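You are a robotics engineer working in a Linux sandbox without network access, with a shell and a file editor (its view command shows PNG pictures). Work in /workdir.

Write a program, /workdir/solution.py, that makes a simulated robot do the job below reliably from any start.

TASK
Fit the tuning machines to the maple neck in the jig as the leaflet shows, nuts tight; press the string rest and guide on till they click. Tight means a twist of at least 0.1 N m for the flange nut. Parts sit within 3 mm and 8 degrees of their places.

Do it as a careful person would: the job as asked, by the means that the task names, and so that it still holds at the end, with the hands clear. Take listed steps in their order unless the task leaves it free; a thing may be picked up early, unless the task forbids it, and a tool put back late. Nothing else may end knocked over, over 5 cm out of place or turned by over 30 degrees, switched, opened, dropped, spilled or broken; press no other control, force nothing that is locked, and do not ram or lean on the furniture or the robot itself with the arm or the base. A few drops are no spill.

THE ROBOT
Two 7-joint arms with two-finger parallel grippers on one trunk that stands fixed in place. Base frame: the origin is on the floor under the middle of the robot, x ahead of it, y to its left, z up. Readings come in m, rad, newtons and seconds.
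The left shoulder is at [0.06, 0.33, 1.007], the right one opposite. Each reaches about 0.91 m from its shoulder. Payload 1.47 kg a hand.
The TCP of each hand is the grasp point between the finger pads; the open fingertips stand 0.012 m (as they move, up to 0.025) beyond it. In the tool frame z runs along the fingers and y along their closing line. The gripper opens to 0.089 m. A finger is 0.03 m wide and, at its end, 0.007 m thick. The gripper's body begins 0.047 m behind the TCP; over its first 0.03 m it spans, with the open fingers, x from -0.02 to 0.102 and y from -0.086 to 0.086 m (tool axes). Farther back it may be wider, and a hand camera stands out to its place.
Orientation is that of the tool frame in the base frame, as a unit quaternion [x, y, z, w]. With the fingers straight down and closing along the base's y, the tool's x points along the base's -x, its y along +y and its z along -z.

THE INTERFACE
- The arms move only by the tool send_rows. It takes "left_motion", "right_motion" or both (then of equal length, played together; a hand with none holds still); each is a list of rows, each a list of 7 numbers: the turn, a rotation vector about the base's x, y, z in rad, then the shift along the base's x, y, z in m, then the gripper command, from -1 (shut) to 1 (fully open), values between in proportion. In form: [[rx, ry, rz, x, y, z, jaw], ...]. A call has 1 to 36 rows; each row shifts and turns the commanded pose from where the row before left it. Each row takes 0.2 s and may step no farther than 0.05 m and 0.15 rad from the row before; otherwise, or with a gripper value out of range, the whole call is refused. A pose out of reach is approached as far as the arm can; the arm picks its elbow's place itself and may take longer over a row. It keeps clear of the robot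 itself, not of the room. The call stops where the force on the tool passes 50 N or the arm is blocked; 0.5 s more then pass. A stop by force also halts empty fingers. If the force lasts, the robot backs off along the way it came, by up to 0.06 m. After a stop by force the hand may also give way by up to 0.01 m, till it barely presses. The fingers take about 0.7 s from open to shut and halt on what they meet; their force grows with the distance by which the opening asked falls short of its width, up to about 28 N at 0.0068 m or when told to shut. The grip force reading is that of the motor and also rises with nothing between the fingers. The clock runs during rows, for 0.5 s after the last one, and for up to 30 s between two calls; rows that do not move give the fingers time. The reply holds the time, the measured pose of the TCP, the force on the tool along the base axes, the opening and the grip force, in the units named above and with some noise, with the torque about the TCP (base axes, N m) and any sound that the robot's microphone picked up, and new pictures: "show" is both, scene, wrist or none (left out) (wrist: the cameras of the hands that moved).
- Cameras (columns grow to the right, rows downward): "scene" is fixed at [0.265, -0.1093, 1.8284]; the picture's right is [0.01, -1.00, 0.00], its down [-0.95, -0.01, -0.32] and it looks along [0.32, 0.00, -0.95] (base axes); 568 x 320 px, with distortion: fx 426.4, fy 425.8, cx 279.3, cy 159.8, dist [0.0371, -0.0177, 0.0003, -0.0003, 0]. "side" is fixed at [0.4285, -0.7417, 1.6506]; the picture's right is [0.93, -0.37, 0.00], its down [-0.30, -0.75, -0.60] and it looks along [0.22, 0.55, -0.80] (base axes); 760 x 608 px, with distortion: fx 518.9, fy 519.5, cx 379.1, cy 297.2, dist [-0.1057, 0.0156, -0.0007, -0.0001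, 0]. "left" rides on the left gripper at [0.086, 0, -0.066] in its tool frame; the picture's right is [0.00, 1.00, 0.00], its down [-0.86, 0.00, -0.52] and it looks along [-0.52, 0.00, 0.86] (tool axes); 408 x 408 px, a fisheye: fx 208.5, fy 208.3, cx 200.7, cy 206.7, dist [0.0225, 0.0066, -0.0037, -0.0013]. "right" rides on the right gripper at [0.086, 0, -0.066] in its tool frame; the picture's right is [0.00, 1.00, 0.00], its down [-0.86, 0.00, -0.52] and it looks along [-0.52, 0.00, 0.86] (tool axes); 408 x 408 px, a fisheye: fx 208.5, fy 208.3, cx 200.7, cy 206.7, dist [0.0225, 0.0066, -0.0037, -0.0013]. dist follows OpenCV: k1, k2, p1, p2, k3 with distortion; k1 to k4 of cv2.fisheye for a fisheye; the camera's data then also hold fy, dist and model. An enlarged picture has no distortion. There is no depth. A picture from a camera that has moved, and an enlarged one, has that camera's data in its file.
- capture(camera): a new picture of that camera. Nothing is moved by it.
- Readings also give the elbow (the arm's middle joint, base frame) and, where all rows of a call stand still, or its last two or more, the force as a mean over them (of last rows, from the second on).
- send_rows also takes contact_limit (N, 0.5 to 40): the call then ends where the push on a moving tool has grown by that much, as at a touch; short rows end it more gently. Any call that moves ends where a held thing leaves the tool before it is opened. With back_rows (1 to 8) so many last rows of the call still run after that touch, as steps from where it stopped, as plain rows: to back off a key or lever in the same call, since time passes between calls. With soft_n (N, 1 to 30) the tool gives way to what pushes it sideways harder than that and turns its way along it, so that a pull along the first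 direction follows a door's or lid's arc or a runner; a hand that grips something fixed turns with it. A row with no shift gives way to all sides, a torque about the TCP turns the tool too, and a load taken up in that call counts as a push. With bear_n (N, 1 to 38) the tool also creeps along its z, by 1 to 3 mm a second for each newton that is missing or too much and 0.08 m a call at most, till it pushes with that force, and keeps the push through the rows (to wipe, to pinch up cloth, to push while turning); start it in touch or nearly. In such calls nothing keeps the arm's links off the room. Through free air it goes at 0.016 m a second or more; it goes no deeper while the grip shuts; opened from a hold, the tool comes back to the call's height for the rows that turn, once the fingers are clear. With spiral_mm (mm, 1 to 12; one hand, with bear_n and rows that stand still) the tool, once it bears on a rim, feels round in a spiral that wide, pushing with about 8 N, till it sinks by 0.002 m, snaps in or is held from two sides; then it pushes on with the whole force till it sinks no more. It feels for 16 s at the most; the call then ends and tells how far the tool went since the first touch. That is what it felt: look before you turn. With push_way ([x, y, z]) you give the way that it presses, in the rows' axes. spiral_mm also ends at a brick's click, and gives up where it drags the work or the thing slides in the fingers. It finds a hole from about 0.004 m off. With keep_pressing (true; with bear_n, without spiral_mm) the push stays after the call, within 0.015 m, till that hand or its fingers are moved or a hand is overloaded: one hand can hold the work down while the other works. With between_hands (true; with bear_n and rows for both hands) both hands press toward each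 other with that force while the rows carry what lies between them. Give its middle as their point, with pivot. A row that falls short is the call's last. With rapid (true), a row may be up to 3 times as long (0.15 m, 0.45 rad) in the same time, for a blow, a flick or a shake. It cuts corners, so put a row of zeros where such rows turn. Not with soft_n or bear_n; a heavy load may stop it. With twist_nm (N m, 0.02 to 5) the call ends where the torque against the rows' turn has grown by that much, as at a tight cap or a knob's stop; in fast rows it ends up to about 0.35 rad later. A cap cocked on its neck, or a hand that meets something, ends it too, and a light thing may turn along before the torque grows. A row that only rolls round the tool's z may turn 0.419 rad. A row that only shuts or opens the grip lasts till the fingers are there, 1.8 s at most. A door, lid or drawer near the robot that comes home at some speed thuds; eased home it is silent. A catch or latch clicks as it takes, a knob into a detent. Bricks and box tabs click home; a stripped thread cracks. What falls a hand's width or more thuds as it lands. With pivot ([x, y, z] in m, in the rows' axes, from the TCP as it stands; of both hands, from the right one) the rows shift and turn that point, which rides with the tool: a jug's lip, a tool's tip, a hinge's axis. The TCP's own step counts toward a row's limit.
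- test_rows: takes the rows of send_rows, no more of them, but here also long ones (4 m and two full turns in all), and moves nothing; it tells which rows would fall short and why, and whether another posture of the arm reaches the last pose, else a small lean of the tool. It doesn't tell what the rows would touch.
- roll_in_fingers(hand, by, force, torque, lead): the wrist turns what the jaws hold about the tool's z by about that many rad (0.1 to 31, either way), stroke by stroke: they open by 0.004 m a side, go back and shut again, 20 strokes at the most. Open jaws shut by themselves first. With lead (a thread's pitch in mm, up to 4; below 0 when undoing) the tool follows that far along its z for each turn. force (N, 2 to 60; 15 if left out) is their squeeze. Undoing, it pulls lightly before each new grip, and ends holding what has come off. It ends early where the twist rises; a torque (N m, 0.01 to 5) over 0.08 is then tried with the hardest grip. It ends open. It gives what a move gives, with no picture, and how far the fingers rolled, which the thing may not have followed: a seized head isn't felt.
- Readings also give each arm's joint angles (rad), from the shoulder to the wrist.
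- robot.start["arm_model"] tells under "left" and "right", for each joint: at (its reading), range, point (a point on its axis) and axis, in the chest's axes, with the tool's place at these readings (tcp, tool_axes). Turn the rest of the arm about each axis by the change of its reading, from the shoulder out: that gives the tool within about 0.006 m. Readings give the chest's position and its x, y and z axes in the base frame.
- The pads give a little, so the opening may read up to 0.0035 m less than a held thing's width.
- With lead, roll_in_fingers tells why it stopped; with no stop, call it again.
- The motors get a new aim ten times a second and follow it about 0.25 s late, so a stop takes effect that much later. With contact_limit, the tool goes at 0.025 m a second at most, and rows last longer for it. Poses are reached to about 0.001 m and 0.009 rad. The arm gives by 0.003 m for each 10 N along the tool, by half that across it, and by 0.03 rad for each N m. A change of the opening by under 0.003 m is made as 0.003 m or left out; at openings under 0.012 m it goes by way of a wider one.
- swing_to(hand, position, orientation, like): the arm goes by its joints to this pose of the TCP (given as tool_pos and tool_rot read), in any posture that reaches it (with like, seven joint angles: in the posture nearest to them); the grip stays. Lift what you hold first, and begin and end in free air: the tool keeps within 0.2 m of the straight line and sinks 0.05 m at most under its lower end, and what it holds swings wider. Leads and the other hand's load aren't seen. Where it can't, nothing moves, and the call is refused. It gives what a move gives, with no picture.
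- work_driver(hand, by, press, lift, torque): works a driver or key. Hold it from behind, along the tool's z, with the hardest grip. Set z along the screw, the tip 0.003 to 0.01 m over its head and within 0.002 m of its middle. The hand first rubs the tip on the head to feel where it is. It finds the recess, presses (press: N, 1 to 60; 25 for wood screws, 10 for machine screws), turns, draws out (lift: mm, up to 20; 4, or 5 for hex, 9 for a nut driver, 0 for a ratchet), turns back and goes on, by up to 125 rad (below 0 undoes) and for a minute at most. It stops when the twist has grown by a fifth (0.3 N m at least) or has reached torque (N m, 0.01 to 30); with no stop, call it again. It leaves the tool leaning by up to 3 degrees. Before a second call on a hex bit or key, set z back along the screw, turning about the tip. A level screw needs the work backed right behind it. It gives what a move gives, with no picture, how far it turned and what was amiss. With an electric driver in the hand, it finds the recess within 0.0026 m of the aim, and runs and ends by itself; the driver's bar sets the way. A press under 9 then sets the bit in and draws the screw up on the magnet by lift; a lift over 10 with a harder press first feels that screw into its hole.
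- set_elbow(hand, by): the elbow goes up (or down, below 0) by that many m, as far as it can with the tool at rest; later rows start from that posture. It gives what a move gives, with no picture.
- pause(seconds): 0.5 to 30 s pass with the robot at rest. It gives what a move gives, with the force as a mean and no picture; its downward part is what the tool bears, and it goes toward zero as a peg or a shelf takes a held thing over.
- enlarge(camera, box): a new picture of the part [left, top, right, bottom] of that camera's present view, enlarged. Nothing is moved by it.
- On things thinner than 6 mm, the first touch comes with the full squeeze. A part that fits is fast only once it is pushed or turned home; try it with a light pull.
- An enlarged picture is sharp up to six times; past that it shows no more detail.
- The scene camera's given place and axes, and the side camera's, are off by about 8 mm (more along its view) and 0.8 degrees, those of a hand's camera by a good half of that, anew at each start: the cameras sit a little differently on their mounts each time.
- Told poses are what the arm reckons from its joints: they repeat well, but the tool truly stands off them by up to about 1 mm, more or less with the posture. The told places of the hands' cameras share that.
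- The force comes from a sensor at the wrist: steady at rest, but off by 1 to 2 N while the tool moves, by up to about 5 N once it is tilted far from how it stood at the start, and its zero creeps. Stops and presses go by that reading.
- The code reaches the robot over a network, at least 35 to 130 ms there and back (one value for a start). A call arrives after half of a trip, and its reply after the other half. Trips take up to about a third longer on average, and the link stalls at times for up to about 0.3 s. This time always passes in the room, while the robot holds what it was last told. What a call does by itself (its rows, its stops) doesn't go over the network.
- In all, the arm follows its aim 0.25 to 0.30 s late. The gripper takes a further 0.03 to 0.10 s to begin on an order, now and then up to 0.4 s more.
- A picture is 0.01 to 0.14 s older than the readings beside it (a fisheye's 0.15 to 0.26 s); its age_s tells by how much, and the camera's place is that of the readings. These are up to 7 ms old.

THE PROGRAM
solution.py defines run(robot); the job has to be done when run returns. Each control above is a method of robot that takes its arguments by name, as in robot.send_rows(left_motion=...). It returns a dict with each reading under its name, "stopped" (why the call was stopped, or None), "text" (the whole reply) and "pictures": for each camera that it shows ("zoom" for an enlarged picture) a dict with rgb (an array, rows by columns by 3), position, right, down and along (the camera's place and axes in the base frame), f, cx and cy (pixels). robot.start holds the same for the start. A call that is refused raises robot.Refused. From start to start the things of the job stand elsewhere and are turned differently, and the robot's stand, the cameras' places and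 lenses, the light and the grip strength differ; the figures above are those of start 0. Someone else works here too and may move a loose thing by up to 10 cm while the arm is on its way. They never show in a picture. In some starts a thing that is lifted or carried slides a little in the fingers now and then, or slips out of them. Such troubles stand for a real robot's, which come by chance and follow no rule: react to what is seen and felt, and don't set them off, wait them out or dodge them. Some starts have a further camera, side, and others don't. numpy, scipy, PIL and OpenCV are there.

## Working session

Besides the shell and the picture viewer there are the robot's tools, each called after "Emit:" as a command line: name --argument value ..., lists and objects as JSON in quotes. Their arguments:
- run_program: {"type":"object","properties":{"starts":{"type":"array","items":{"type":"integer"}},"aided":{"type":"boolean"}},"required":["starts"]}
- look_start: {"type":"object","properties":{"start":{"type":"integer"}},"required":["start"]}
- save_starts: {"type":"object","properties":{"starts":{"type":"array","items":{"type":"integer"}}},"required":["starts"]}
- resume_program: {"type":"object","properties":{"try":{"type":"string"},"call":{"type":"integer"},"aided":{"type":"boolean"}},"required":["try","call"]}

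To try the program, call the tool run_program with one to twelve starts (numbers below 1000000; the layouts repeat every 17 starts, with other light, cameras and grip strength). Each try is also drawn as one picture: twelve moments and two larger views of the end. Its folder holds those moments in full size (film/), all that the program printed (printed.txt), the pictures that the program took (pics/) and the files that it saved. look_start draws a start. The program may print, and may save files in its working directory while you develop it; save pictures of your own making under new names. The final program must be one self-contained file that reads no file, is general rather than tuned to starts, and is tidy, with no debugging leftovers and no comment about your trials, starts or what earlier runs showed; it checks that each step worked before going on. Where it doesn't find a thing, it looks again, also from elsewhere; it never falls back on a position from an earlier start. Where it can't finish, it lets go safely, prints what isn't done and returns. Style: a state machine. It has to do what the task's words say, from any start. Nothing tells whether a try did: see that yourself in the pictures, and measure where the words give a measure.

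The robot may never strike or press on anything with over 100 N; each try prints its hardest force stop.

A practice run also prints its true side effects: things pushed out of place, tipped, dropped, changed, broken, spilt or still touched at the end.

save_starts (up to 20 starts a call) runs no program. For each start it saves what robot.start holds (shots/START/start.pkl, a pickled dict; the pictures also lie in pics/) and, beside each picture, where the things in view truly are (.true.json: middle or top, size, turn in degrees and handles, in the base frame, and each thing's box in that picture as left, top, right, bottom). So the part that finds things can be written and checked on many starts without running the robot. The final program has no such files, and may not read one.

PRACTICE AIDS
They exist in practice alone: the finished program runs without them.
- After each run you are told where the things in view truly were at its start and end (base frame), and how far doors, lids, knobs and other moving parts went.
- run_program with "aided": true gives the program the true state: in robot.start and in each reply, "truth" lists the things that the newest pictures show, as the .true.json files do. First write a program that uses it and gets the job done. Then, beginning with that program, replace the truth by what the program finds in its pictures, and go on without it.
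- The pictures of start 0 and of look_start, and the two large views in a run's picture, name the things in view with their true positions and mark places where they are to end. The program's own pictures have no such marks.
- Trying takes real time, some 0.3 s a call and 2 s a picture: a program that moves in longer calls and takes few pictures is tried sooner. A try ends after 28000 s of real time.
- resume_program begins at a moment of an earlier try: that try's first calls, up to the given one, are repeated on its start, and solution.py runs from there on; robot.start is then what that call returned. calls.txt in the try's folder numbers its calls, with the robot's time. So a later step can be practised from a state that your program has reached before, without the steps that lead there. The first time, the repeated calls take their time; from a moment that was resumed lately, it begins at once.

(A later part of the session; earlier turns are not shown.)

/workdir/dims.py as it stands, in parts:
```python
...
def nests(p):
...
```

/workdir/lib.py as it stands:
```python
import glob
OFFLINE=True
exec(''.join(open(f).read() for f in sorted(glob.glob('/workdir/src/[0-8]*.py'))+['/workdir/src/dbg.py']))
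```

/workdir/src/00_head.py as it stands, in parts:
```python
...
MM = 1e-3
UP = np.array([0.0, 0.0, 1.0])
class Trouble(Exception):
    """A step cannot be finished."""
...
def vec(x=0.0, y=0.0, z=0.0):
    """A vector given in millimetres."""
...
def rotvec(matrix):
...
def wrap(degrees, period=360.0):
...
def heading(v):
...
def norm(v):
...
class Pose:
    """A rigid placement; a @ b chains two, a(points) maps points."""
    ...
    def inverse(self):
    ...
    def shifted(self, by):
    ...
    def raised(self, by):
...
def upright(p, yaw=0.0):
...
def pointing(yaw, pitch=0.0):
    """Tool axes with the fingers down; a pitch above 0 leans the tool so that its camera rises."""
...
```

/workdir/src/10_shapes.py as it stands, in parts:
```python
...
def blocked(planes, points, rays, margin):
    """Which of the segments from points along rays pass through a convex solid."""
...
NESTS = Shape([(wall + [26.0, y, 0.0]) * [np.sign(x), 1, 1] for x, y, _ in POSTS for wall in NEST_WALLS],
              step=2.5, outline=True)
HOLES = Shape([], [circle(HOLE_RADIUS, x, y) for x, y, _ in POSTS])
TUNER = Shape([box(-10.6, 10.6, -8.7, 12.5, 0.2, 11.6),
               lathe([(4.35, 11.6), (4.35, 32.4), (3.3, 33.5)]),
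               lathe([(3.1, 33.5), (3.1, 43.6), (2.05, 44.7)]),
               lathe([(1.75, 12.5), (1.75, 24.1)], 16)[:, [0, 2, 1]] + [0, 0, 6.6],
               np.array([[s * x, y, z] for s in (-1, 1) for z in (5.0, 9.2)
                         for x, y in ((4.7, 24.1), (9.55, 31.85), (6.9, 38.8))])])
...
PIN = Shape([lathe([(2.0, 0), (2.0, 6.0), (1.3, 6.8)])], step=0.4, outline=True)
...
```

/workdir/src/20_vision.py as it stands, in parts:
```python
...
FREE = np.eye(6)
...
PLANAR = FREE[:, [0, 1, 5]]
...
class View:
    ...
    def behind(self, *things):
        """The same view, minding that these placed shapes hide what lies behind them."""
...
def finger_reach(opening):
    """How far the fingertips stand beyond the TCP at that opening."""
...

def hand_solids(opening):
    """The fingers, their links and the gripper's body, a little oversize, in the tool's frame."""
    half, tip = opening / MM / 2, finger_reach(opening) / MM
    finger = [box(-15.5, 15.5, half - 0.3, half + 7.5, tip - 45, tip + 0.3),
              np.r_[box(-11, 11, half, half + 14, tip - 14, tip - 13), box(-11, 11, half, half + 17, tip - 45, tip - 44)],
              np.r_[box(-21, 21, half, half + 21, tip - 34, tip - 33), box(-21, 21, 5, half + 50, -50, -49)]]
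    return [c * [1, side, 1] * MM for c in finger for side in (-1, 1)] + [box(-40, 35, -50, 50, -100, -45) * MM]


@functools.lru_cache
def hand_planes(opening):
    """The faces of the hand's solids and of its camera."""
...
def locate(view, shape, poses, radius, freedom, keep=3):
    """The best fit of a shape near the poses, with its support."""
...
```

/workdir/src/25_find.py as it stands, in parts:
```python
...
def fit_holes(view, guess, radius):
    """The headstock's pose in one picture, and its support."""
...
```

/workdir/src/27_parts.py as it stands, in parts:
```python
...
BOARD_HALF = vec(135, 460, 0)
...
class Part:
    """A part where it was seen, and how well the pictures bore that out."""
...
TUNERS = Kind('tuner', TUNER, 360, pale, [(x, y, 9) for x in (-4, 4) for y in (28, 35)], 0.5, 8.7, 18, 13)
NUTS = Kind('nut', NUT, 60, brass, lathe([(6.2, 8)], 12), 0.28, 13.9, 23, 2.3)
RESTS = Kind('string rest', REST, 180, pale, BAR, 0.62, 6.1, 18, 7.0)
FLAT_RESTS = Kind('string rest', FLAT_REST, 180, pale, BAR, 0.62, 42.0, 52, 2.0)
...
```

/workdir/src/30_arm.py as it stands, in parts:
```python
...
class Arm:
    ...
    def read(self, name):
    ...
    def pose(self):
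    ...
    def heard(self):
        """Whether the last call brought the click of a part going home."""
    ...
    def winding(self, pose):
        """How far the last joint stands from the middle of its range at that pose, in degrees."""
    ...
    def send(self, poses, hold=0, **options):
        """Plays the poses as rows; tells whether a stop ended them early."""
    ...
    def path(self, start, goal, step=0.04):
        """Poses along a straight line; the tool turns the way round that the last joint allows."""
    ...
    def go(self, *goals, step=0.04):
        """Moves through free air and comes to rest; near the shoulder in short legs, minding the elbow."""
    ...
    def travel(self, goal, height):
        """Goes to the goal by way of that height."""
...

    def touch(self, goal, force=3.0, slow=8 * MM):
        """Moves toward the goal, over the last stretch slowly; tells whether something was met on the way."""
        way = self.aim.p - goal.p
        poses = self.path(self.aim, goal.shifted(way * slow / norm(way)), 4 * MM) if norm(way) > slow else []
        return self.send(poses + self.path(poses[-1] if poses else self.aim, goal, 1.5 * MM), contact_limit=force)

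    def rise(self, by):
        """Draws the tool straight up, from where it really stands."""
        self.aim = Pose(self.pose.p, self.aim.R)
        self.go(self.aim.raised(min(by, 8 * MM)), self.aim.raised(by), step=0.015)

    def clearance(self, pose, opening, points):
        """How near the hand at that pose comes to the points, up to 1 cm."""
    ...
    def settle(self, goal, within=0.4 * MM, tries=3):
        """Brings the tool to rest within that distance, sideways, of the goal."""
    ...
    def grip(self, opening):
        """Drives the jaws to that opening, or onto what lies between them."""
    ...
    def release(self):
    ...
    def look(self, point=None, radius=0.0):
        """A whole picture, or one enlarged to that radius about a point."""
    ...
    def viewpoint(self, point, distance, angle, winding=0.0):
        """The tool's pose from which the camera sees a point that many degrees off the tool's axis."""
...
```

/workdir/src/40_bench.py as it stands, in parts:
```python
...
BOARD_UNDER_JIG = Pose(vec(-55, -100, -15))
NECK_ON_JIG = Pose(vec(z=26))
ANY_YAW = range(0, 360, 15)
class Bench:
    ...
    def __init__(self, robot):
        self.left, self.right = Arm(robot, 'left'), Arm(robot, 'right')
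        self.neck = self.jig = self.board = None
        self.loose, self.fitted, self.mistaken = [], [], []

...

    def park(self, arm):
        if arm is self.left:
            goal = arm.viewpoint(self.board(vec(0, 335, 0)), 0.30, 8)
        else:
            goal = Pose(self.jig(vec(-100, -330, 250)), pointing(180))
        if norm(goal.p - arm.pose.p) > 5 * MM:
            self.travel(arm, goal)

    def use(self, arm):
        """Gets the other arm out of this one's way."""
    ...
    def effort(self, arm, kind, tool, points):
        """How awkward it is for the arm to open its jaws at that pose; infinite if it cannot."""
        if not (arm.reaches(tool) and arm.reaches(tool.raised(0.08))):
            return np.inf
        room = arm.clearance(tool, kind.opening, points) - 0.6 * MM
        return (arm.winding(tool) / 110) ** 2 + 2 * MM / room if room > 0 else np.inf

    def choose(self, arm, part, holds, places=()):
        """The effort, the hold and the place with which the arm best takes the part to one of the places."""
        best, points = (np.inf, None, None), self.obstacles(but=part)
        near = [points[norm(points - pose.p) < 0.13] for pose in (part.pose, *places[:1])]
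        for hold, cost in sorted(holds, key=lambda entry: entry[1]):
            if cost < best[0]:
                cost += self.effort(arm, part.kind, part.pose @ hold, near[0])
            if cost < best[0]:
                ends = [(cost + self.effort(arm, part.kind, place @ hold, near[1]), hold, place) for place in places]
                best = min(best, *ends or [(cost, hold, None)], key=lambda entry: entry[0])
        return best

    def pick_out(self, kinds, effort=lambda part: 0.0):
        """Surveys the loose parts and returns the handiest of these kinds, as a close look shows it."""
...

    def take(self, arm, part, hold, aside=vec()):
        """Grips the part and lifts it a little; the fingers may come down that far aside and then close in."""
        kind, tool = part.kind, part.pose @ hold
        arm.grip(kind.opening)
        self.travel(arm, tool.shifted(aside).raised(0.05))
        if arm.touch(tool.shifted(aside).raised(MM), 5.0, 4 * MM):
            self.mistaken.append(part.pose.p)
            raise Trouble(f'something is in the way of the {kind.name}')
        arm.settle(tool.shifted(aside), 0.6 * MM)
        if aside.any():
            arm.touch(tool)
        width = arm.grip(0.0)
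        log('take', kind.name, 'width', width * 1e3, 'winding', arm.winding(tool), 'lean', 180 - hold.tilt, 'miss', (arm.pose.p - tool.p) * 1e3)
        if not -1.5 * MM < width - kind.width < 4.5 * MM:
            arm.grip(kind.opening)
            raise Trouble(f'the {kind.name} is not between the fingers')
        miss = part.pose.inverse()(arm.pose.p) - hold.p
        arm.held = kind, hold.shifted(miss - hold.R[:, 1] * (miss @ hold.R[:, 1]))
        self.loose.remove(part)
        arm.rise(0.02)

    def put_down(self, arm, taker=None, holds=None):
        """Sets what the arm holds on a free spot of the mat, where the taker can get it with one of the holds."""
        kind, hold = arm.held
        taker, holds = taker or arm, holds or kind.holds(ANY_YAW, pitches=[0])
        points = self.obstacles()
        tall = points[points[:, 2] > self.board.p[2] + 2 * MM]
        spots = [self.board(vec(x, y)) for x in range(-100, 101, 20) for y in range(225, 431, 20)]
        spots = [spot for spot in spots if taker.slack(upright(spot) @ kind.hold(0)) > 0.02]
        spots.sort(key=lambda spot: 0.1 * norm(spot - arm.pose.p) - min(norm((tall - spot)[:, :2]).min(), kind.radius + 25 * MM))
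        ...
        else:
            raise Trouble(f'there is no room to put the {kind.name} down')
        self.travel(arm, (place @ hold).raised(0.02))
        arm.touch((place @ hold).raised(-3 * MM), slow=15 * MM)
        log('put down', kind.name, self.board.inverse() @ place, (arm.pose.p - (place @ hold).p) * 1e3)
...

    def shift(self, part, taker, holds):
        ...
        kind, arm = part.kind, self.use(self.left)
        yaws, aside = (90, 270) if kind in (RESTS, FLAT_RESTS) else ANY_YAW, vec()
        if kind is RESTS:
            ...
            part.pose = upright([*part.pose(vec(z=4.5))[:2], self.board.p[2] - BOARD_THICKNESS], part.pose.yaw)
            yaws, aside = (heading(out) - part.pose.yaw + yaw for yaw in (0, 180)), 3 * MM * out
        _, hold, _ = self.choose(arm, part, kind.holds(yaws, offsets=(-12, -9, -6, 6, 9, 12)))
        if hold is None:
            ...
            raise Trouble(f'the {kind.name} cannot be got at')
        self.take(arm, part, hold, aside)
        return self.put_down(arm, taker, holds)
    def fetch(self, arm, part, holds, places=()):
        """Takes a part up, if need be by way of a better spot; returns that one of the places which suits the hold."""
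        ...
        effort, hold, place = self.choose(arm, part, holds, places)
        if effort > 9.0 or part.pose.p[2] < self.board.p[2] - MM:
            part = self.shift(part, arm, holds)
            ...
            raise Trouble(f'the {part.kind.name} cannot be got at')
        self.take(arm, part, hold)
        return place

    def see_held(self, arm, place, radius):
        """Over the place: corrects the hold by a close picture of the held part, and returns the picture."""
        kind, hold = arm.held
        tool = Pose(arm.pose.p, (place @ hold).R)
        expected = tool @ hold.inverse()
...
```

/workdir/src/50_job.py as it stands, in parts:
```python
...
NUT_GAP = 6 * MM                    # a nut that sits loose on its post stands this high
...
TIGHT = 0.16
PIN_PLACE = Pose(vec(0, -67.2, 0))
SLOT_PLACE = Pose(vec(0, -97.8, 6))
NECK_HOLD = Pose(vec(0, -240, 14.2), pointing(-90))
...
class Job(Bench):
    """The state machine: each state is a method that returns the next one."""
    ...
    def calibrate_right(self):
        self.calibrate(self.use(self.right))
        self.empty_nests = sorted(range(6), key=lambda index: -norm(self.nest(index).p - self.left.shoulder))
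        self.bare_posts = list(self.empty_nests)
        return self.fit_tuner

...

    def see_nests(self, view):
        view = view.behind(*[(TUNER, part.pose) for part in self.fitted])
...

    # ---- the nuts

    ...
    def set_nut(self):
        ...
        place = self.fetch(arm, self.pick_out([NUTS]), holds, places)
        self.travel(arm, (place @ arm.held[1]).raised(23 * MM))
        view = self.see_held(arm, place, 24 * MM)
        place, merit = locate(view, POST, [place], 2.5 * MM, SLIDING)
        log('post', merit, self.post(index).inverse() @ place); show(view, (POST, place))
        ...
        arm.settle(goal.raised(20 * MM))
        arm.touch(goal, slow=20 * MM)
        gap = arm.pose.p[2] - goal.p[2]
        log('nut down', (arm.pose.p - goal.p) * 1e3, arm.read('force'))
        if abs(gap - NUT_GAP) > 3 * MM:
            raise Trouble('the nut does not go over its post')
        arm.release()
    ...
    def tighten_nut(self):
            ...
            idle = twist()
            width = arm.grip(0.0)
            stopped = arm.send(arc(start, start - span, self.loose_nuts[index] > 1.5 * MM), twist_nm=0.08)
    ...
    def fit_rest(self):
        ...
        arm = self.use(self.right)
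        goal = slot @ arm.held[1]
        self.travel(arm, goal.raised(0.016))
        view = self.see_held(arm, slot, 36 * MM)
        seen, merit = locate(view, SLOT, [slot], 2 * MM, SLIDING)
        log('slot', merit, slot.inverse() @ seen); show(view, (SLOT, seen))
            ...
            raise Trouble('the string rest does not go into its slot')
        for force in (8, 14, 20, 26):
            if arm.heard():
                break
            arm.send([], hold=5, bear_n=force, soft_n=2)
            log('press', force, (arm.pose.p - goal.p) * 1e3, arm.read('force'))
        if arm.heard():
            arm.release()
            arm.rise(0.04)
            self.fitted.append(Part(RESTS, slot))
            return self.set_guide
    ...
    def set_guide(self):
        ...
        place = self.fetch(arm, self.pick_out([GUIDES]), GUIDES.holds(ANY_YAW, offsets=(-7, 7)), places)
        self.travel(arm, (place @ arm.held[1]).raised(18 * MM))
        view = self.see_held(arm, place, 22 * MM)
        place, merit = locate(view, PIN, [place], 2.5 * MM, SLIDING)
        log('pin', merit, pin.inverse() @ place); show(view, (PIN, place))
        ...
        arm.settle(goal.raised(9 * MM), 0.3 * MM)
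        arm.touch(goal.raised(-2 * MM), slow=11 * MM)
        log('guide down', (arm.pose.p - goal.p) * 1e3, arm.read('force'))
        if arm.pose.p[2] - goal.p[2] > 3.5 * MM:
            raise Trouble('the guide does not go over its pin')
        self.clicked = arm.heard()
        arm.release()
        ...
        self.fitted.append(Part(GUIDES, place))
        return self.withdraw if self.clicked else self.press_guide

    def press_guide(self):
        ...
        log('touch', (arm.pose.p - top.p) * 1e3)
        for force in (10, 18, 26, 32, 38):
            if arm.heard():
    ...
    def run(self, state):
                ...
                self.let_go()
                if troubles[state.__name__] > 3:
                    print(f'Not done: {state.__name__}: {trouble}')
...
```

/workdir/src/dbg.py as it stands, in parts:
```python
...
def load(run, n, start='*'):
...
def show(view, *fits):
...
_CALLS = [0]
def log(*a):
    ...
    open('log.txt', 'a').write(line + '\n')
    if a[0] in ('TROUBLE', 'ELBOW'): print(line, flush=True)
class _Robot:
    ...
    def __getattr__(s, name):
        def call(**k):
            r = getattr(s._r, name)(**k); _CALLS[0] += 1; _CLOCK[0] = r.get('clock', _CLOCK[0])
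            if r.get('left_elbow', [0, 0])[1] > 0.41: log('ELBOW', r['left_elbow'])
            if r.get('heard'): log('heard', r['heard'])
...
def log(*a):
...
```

View /tmp/m.jpg

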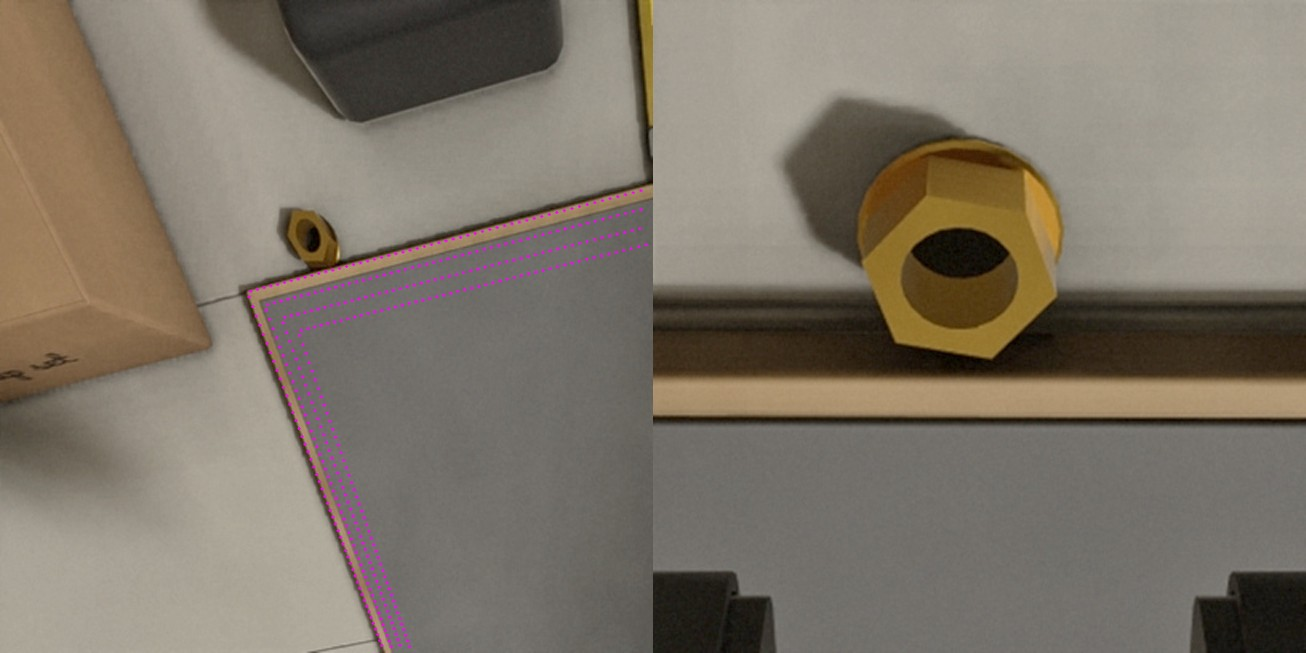

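```bash
cd /workdir && grep -E "^13[3-9] |^14. " runs/033_start57/truth.txt | head -2 | grep -o "('tuning[^)]*)" | tr '\n' ' '; python3 - <<'E'
s=open('src/30_arm.py').read()
a=s.index('    def touch('); b=s.index('    def rise(')
s=s[:a]+'''    def touch(self, goal, force=3.0, slow=8 * MM, hold=0):
        """Moves toward the goal, over the last stretch slowly; tells whether something was met on the way."""
        way = self.aim.p - goal.p
        poses = self.path(self.aim, goal.shifted(way * slow / norm(way)), 5 * MM) if norm(way) > slow else []
        return self.send(poses + self.path(poses[-1] if poses else self.aim, goal, 1.5 * MM), hold, contact_limit=force)

    def press(self, forces):
        """Bears down with each of the forces in turn; tells whether that brought a click."""
        for force in forces:
            if not self.heard():
                self.send([], hold=6, bear_n=force, soft_n=2, push_way=[0.0, 0.0, -1.0])
                log('press', force, self.pose.p * 1e3, self.read('force'))
        return self.heard()

    def feel_in(self, goal, within):
        """Lowers what is held to the goal; where it lands on a rim, feels round for the hole. Tells whether it is in."""
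        self.touch(goal.raised(-2 * MM), slow=12 * MM)
        log('down', (self.pose.p - goal.p) * 1e3, self.read('force'))
        if self.pose.p[2] - goal.p[2] > within:
            self.send([], hold=3, bear_n=7, spiral_mm=2.5, push_way=[0.0, 0.0, -1.0])
            log('spiral', (self.pose.p - goal.p) * 1e3, self.read('force'), (self.reading['stopped'] or '')[28:70])
        return self.pose.p[2] - goal.p[2] < within

'''+s[b:]
open('src/30_arm.py','w').write(s)

s=open('src/40_bench.py').read()
s=s.replace("self.loose, self.fitted, self.mistaken = [], [], []","self.loose, self.fitted, self.mistaken, self.blocked = [], [], [], []")
s=s.replace('''    def park(self''','''    def descend(self, arm, goal):
        """Travels to above the goal and comes down to it, feeling for anything in the way."""
        self.travel(arm, goal.raised(min(0.05, max(0.0, self.jig.p[2] + 0.095 - goal.p[2]))))
        if arm.touch(goal, 5.0, 3 * MM, hold=2):
            self.blocked.append(goal)
            log('blocked', (arm.pose.p - goal.p) * 1e3, arm.read('force'))
            raise Trouble(f'something is in the way of the {arm.side} hand')

    def park(self''')
a=s.index('        room = arm.clearance'); b=s.index('    def choose')
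s=s[:a]+'''        room = arm.clearance(tool, kind.opening, points) - 0.6 * MM
        corners = (self.board.inverse() @ tool)(np.concatenate(hand_solids(kind.opening)))
        overhang = (corners - BOARD_HALF)[corners[:, 2] < 0.06, :2].max(initial=0.025) - 0.025
        setbacks = sum(norm(tool.p - pose.p) < 3 * MM and norm(rotvec(tool.R @ pose.R.T)) < 0.1 for pose in self.blocked)
        return (arm.winding(tool) / 110) ** 2 + 2 * MM / room + overhang / (3 * MM) + 3 * setbacks if room > 0 else np.inf

'''+s[b:]
a=s.index('    def take('); b=s.index('        width = arm.grip(0.0)')
s=s[:a]+'''    def take(self, arm, part, hold):
        """Grips the part and lifts it a little."""
        kind, tool = part.kind, part.pose @ hold
        arm.grip(kind.opening)
        self.descend(arm, tool)
        if norm(arm.pose.p - tool.p) > 0.8 * MM:
            arm.settle(tool, 0.6 * MM)
'''+s[b:]
s=s.replace('''        self.travel(arm, (place @ hold).raised(0.02))
        arm.touch((place @ hold).raised(-3 * MM), slow=15 * MM)''','''        self.travel(arm, (place @ hold).raised(0.04))
        arm.touch((place @ hold).raised(-3 * MM), slow=12 * MM)''')
s=s.replace("yaws, aside = (90, 270) if kind in (RESTS, FLAT_RESTS) else ANY_YAW, vec()","yaws = (90, 270) if kind in (RESTS, FLAT_RESTS) else ANY_YAW")
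s=s.replace("yaws, aside = (heading(out) - part.pose.yaw + yaw for yaw in (0, 180)), 3 * MM * out","yaws = [heading(out) - part.pose.yaw + yaw for yaw in (0, 180)]")
s=s.replace("offsets=(-12, -9, -6, 6, 9, 12)","offsets=(-12, -10, -8, 8, 10, 12)")
s=s.replace("self.take(arm, part, hold, aside)","self.take(arm, part, hold)")
s=s.replace("if effort > 9.0 or","if effort > 12.0 or")
s=s.replace('''    def see_held(self, arm, place, radius):
        """Over the place: corrects the hold by a close picture of the held part, and returns the picture."""
        kind, hold = arm.held
''','''    def present(self, arm, place, height, radius):
        """Brings the held part that high over its place and corrects the hold by a close picture, which it returns."""
        kind, hold = arm.held
        self.descend(arm, (place @ hold).raised(height))
''')
open('src/40_bench.py','w').write(s)

s=open('src/20_vision.py').read()
s=s.replace("def hand_solids(","@functools.lru_cache\ndef hand_solids(")
open('src/20_vision.py','w').write(s)

s=open('src/50_job.py').read()
s=s.replace("PIN_PLACE = Pose(vec(0, -67.2, 0))","PIN_PLACE = Pose(vec(0, -66.3, 0))")
s=s.replace('''        self.empty_nests = sorted(range(6), key=lambda index: -norm(self.nest(index).p - self.left.shoulder))
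        self.bare_posts = list(self.empty_nests)
        return self.fit_tuner''','''        self.bare_posts = sorted(range(6), key=lambda index: -norm(self.nest(index).p - self.left.shoulder))
        self.empty_nests = list(self.bare_posts)
        return self.fit_tuner''')
a=s.index('    def see_nests'); b=s.index('    # ---- the nuts')
s=s[:a]+'''    def see_nests(self, view, radius=3 * MM):
        """Takes the jig's place from a picture of the nests."""
        jig, merit = locate(view.behind(*[(TUNER, part.pose) for part in self.fitted]), NESTS, [self.jig], radius, PLANAR)
        log('nests', merit, self.jig.inverse() @ jig); show(view, (NESTS, jig))
        if merit < 0.4:
            raise Trouble('the nests do not show clearly')
        self.jig = upright(jig.p, self.jig.yaw + 0.3 * wrap(jig.yaw - self.jig.yaw))

    def fit_tuner(self):
        arm, index = self.left, self.empty_nests[0]
        nest, holds = self.nest(index), TUNERS.holds(range(-190, 11, 10))
        part = self.pick_out([TUNERS], lambda part: self.choose(arm, part, holds, [nest])[0])
        self.fetch(arm, part, holds, [nest])
        for _ in range(2):
            self.present(arm, self.nest(index), 12 * MM, 38 * MM)
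            self.see_nests(arm.look(self.jig.p, 0.06).behind((TUNER, arm.pose @ arm.held[1].inverse())))
            goal = self.nest(index) @ arm.held[1]
            arm.settle(goal.raised(8 * MM))
            if arm.feel_in(goal, 2.5 * MM):
                arm.release()
                arm.rise(0.04)
                self.fitted.append(Part(TUNERS, self.nest(index)))
                return self.check_nests
            arm.rise(0.02)
        raise Trouble('the tuner does not go into its nest')

    def check_nests(self):
        arm = self.use(self.left)
        self.travel(arm, arm.viewpoint(self.jig(vec(z=15)), 0.19, 22))
        view = arm.look(self.jig(vec(z=15)), 0.072)
        self.see_nests(view, 6 * MM)
        screens, self.fitted, self.empty_nests, shown = self.fitted, [], [], []
        for index in self.bare_posts:
            nest = self.nest(index)
            others = [(TUNER, part.pose) for part in screens if norm(part.pose.p - nest.p) > 0.02]
            seen, merit = locate(view.behind(*others), TUNER, [nest], 3 * MM, PLANAR)
            shown.append((index, round(merit, 2), round(norm(seen.p - nest.p) * 1e3, 1), round(wrap(seen.yaw - nest.yaw), 1), seen))
            if merit > 0.36:
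                self.fitted.append(Part(TUNERS, nest))
            else:
                self.empty_nests.append(index)
        log('seated', ' '.join('%d:%.2f/%.1f/%.1f' % e[:4] for e in shown)); show(view, *[(TUNER, e[4]) for e in shown])
        return self.fit_tuner if self.empty_nests else self.take_neck

    # ---- the neck

    def take_neck(self):
        left, right = self.use(self.left), self.right
        self.travel(left, left.viewpoint(self.neck.p, 0.17, 5))
        seen, merit = fit_holes(left.look(self.neck.p, 0.065), self.neck, 5 * MM)
        log('neck', merit, self.neck.inverse() @ seen)
        if merit < 0.5:
            raise Trouble('the neck is not where it was')
        self.travel(left, left.viewpoint(self.jig(vec(z=60)), 0.17, 5))
        self.see_nests(left.look(self.jig(vec(z=10)), 0.07))
        self.grip_neck()
        right.go(right.aim.raised(0.012), step=0.006)
        right.go(right.aim.raised(0.062), step=0.012)
        return self.lower_neck

    def grip_neck(self):
        arm, tool = self.right, self.neck @ NECK_HOLD
        arm.grip(0.068)
        self.descend(arm, tool)
        width = arm.grip(0.0)
        log('neck width', width * 1e3, (arm.pose.p - tool.p) * 1e3, arm.pose.yaw - tool.yaw)
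        if abs(width - 47.6 * MM) > 3 * MM:
            arm.grip(0.068)
            raise Trouble('the neck is not between the fingers')

    def lower_neck(self):
        left, right = self.left, self.right
        neck = self.jig.raised(73 * MM)
        right.go(neck @ NECK_HOLD, step=0.02)
        for height in (66, 64, 56, 48, 40):
            view = left.look(neck.p, 0.06)
            neck, merit = locate(view, HOLES, [neck.raised(z * MM) for z in (0, -4, -8, 4)], 6 * MM, FREE); show(view, (HOLES, neck))
            log('track', merit, self.jig.inverse() @ neck, rotvec(neck.R) * 57.3, right.read('force'), right.pose.yaw)
            before = right.pose.p
            goal = Pose(before + self.jig.raised(height * MM).p - neck.p, right.aim.R)
            right.settle(goal) if height > 60 else right.go(goal, step=0.004)
            neck = neck.shifted(right.pose.p - before)
        seat = right.pose.raised((self.jig @ NECK_ON_JIG).p[2] - neck.p[2])
        hit = right.touch(Pose(seat.p, right.aim.R).raised(-1 * MM), 12.0, 20 * MM, hold=2)
        log('neck down', hit, (right.pose.p - seat.p) * 1e3, 'vs pick', (right.pose.p - (self.neck @ NECK_HOLD).p)[2] * 1e3, right.read('force'))
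        right.grip(0.066)
        right.rise(0.05)
        self.neck = self.jig @ NECK_ON_JIG
        return self.check_neck

    def check_neck(self):
        """Feels whether the fretboard has come down at both ends."""
        arm = self.right
        arm.grip(0.0)
        for y in (-470, -150):
            spot = self.neck @ Pose(vec(0, y, 11) + finger_reach(0.0) * UP, pointing(180))
            self.travel(arm, spot.raised(0.022))
            arm.touch(spot.raised(-4 * MM), slow=16 * MM)
            log('fretboard at', y, (arm.pose.p - spot.p) * 1e3)
            arm.rise(0.02)
        return self.set_nut

'''+s[b:]
s=s.replace('''        self.travel(arm, (place @ arm.held[1]).raised(23 * MM))
        view = self.see_held(arm, place, 24 * MM)
''','''        view = self.present(arm, place, 23 * MM, 24 * MM)
''')
s=s.replace('''        arm.touch(goal, slow=20 * MM)
        gap = arm.pose.p[2] - goal.p[2]
        log('nut down', (arm.pose.p - goal.p) * 1e3, arm.read('force'))
        if abs(gap - NUT_GAP) > 3 * MM:
''','''        if not arm.feel_in(goal.raised(NUT_GAP), 3 * MM):
''')
s=s.replace('''        goal = slot @ arm.held[1]
        self.travel(arm, goal.raised(0.016))
        view = self.see_held(arm, slot, 36 * MM)
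''','''        view = self.present(arm, slot, 16 * MM, 36 * MM)
''')
s=s.replace("        goal = slot @ arm.held[1]\n        arm.go((slot","        slot = seen if merit > 0.5 else slot\n        goal = slot @ arm.held[1]\n        arm.go((slot")
s=s.replace('''        for force in (8, 14, 20, 26):
            if arm.heard():
                break
            arm.send([], hold=5, bear_n=force, soft_n=2)
            log('press', force, (arm.pose.p - goal.p) * 1e3, arm.read('force'))
        if arm.heard():''','''        if arm.press((10, 18, 26)):''')
a=s.index("        self.travel(arm, (place @ arm.held[1]).raised(18 * MM))"); b=s.index("        place, merit = locate(view, PIN")
s=s[:a]+"        view = self.present(arm, place, 18 * MM, 22 * MM)\n"+s[b:]
s=s.replace('''        arm.touch(goal.raised(-2 * MM), slow=11 * MM)
        log('guide down', (arm.pose.p - goal.p) * 1e3, arm.read('force'))
        if arm.pose.p[2] - goal.p[2] > 3.5 * MM:
''','''        if not arm.feel_in(goal, 4 * MM):
''')
s=s.replace("        self.clicked = arm.heard()","        clicked = arm.heard()").replace("if self.clicked else","if clicked else")
a=s.index("        for force in (10, 18, 26, 32, 38):"); b=s.index("        arm.rise(0.04)\n        if not clicked")
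s=s[:a]+"        clicked = arm.press((10, 18, 26, 32, 38))\n"+s[b:]
s=s.replace("if troubles[state.__name__] > 3:","if troubles[state.__name__] > 4:")
open('src/50_job.py','w').write(s)
s=open('src/dbg.py').read()
s=s.replace("if r.get('left_elbow', [0, 0])[1] > 0.41:","if r.get('left_elbow', [0, 0])[1] > 0.41 and _CALLS[0] > 8:")
s=s.replace("if a[0] in ('TROUBLE', 'ELBOW'): print(line, flush=True)","if a[0] in ('TROUBLE', 'ELBOW'): print(line[:90], flush=True)")
open('src/dbg.py','w').write(s)
E
./mk.sh; cat > t6.py <<'E'
exec(open('lib.py').read())
import types
# offline check of the planner at the nut beside the board
d=pickle.load(open('shots/11/start.pkl','rb'))
rb=types.SimpleNamespace(start=d); j=Job(rb)
j.board=Pose([0.565,-0.09,0.759]); j.jig=j.board@BOARD_UNDER_JIG.inverse(); j.neck=j.jig@NECK_ON_JIG
for p,out in (((145.3,426.4),0),((-145,409),180),((-121,470),90),((-140.4,388),180),((-143.8,363),180),((49,467.5),90)):
    part=Part(NUTS,upright(j.board(vec(*p,-9))))
    t0=time.time(); e,h,_=j.choose(j.left,part,NUTS.holds([out,out+180],offsets=(-12,-10,-8,8,10,12)))
    print(p,round(e,1),h,round(time.time()-t0,2))
E
python3 t6.py
```

```text
('tuning', [0.735, 0.366, 0.781], -35.0, 0) ('tuning', [0.709, 0.06, 0.796], -90.0, 0) ('tuning', [0.709, 0.019, 0.796], -90.0, 0) ('tuning', [0.709, 0.099, 0.796], -90.0, 0) ('tuning', [0.631, 0.02, 0.796], 90.0, 0) ('tuning', [0.734, 0.182, 0.781], -80.0, 0) ('tuning', [0.735, 0.366, 0.781], -35.0, 0) ('tuning', [0.709, 0.06, 0.796], -90.0, 0) ('tuning', [0.709, 0.019, 0.796], -90.0, 0) ('tuning', [0.709, 0.099, 0.796], -90.0, 0) ('tuning', [0.631, 0.02, 0.796], 90.0, 0) ('tuning', [0.734, 0.182, 0.781], -80.0, 0) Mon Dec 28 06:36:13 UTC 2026
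(145.3, 426.4) 6.8 <[2.5, -0.0, 30.7] yaw -180.0 tilt 164.0> 0.01
(-145, 409) 2.5 <[-10.0, 0.0, 27.5] yaw -180.0 tilt 180.0> 0.0
(-121, 470) 7.4 <[0.0, 2.5, 30.7] yaw -90.0 tilt 164.0> 0.01
(-140.4, 388) 3.9 <[-12.0, 0.0, 27.5] yaw -180.0 tilt 180.0> 0.0
(-143.8, 363) 2.7 <[-10.0, 0.0, 27.5] yaw -180.0 tilt 180.0> 0.0
(49, 467.5) 8.5 <[0.0, 10.0, 27.5] yaw -90.0 tilt 180.0> 0.01
```

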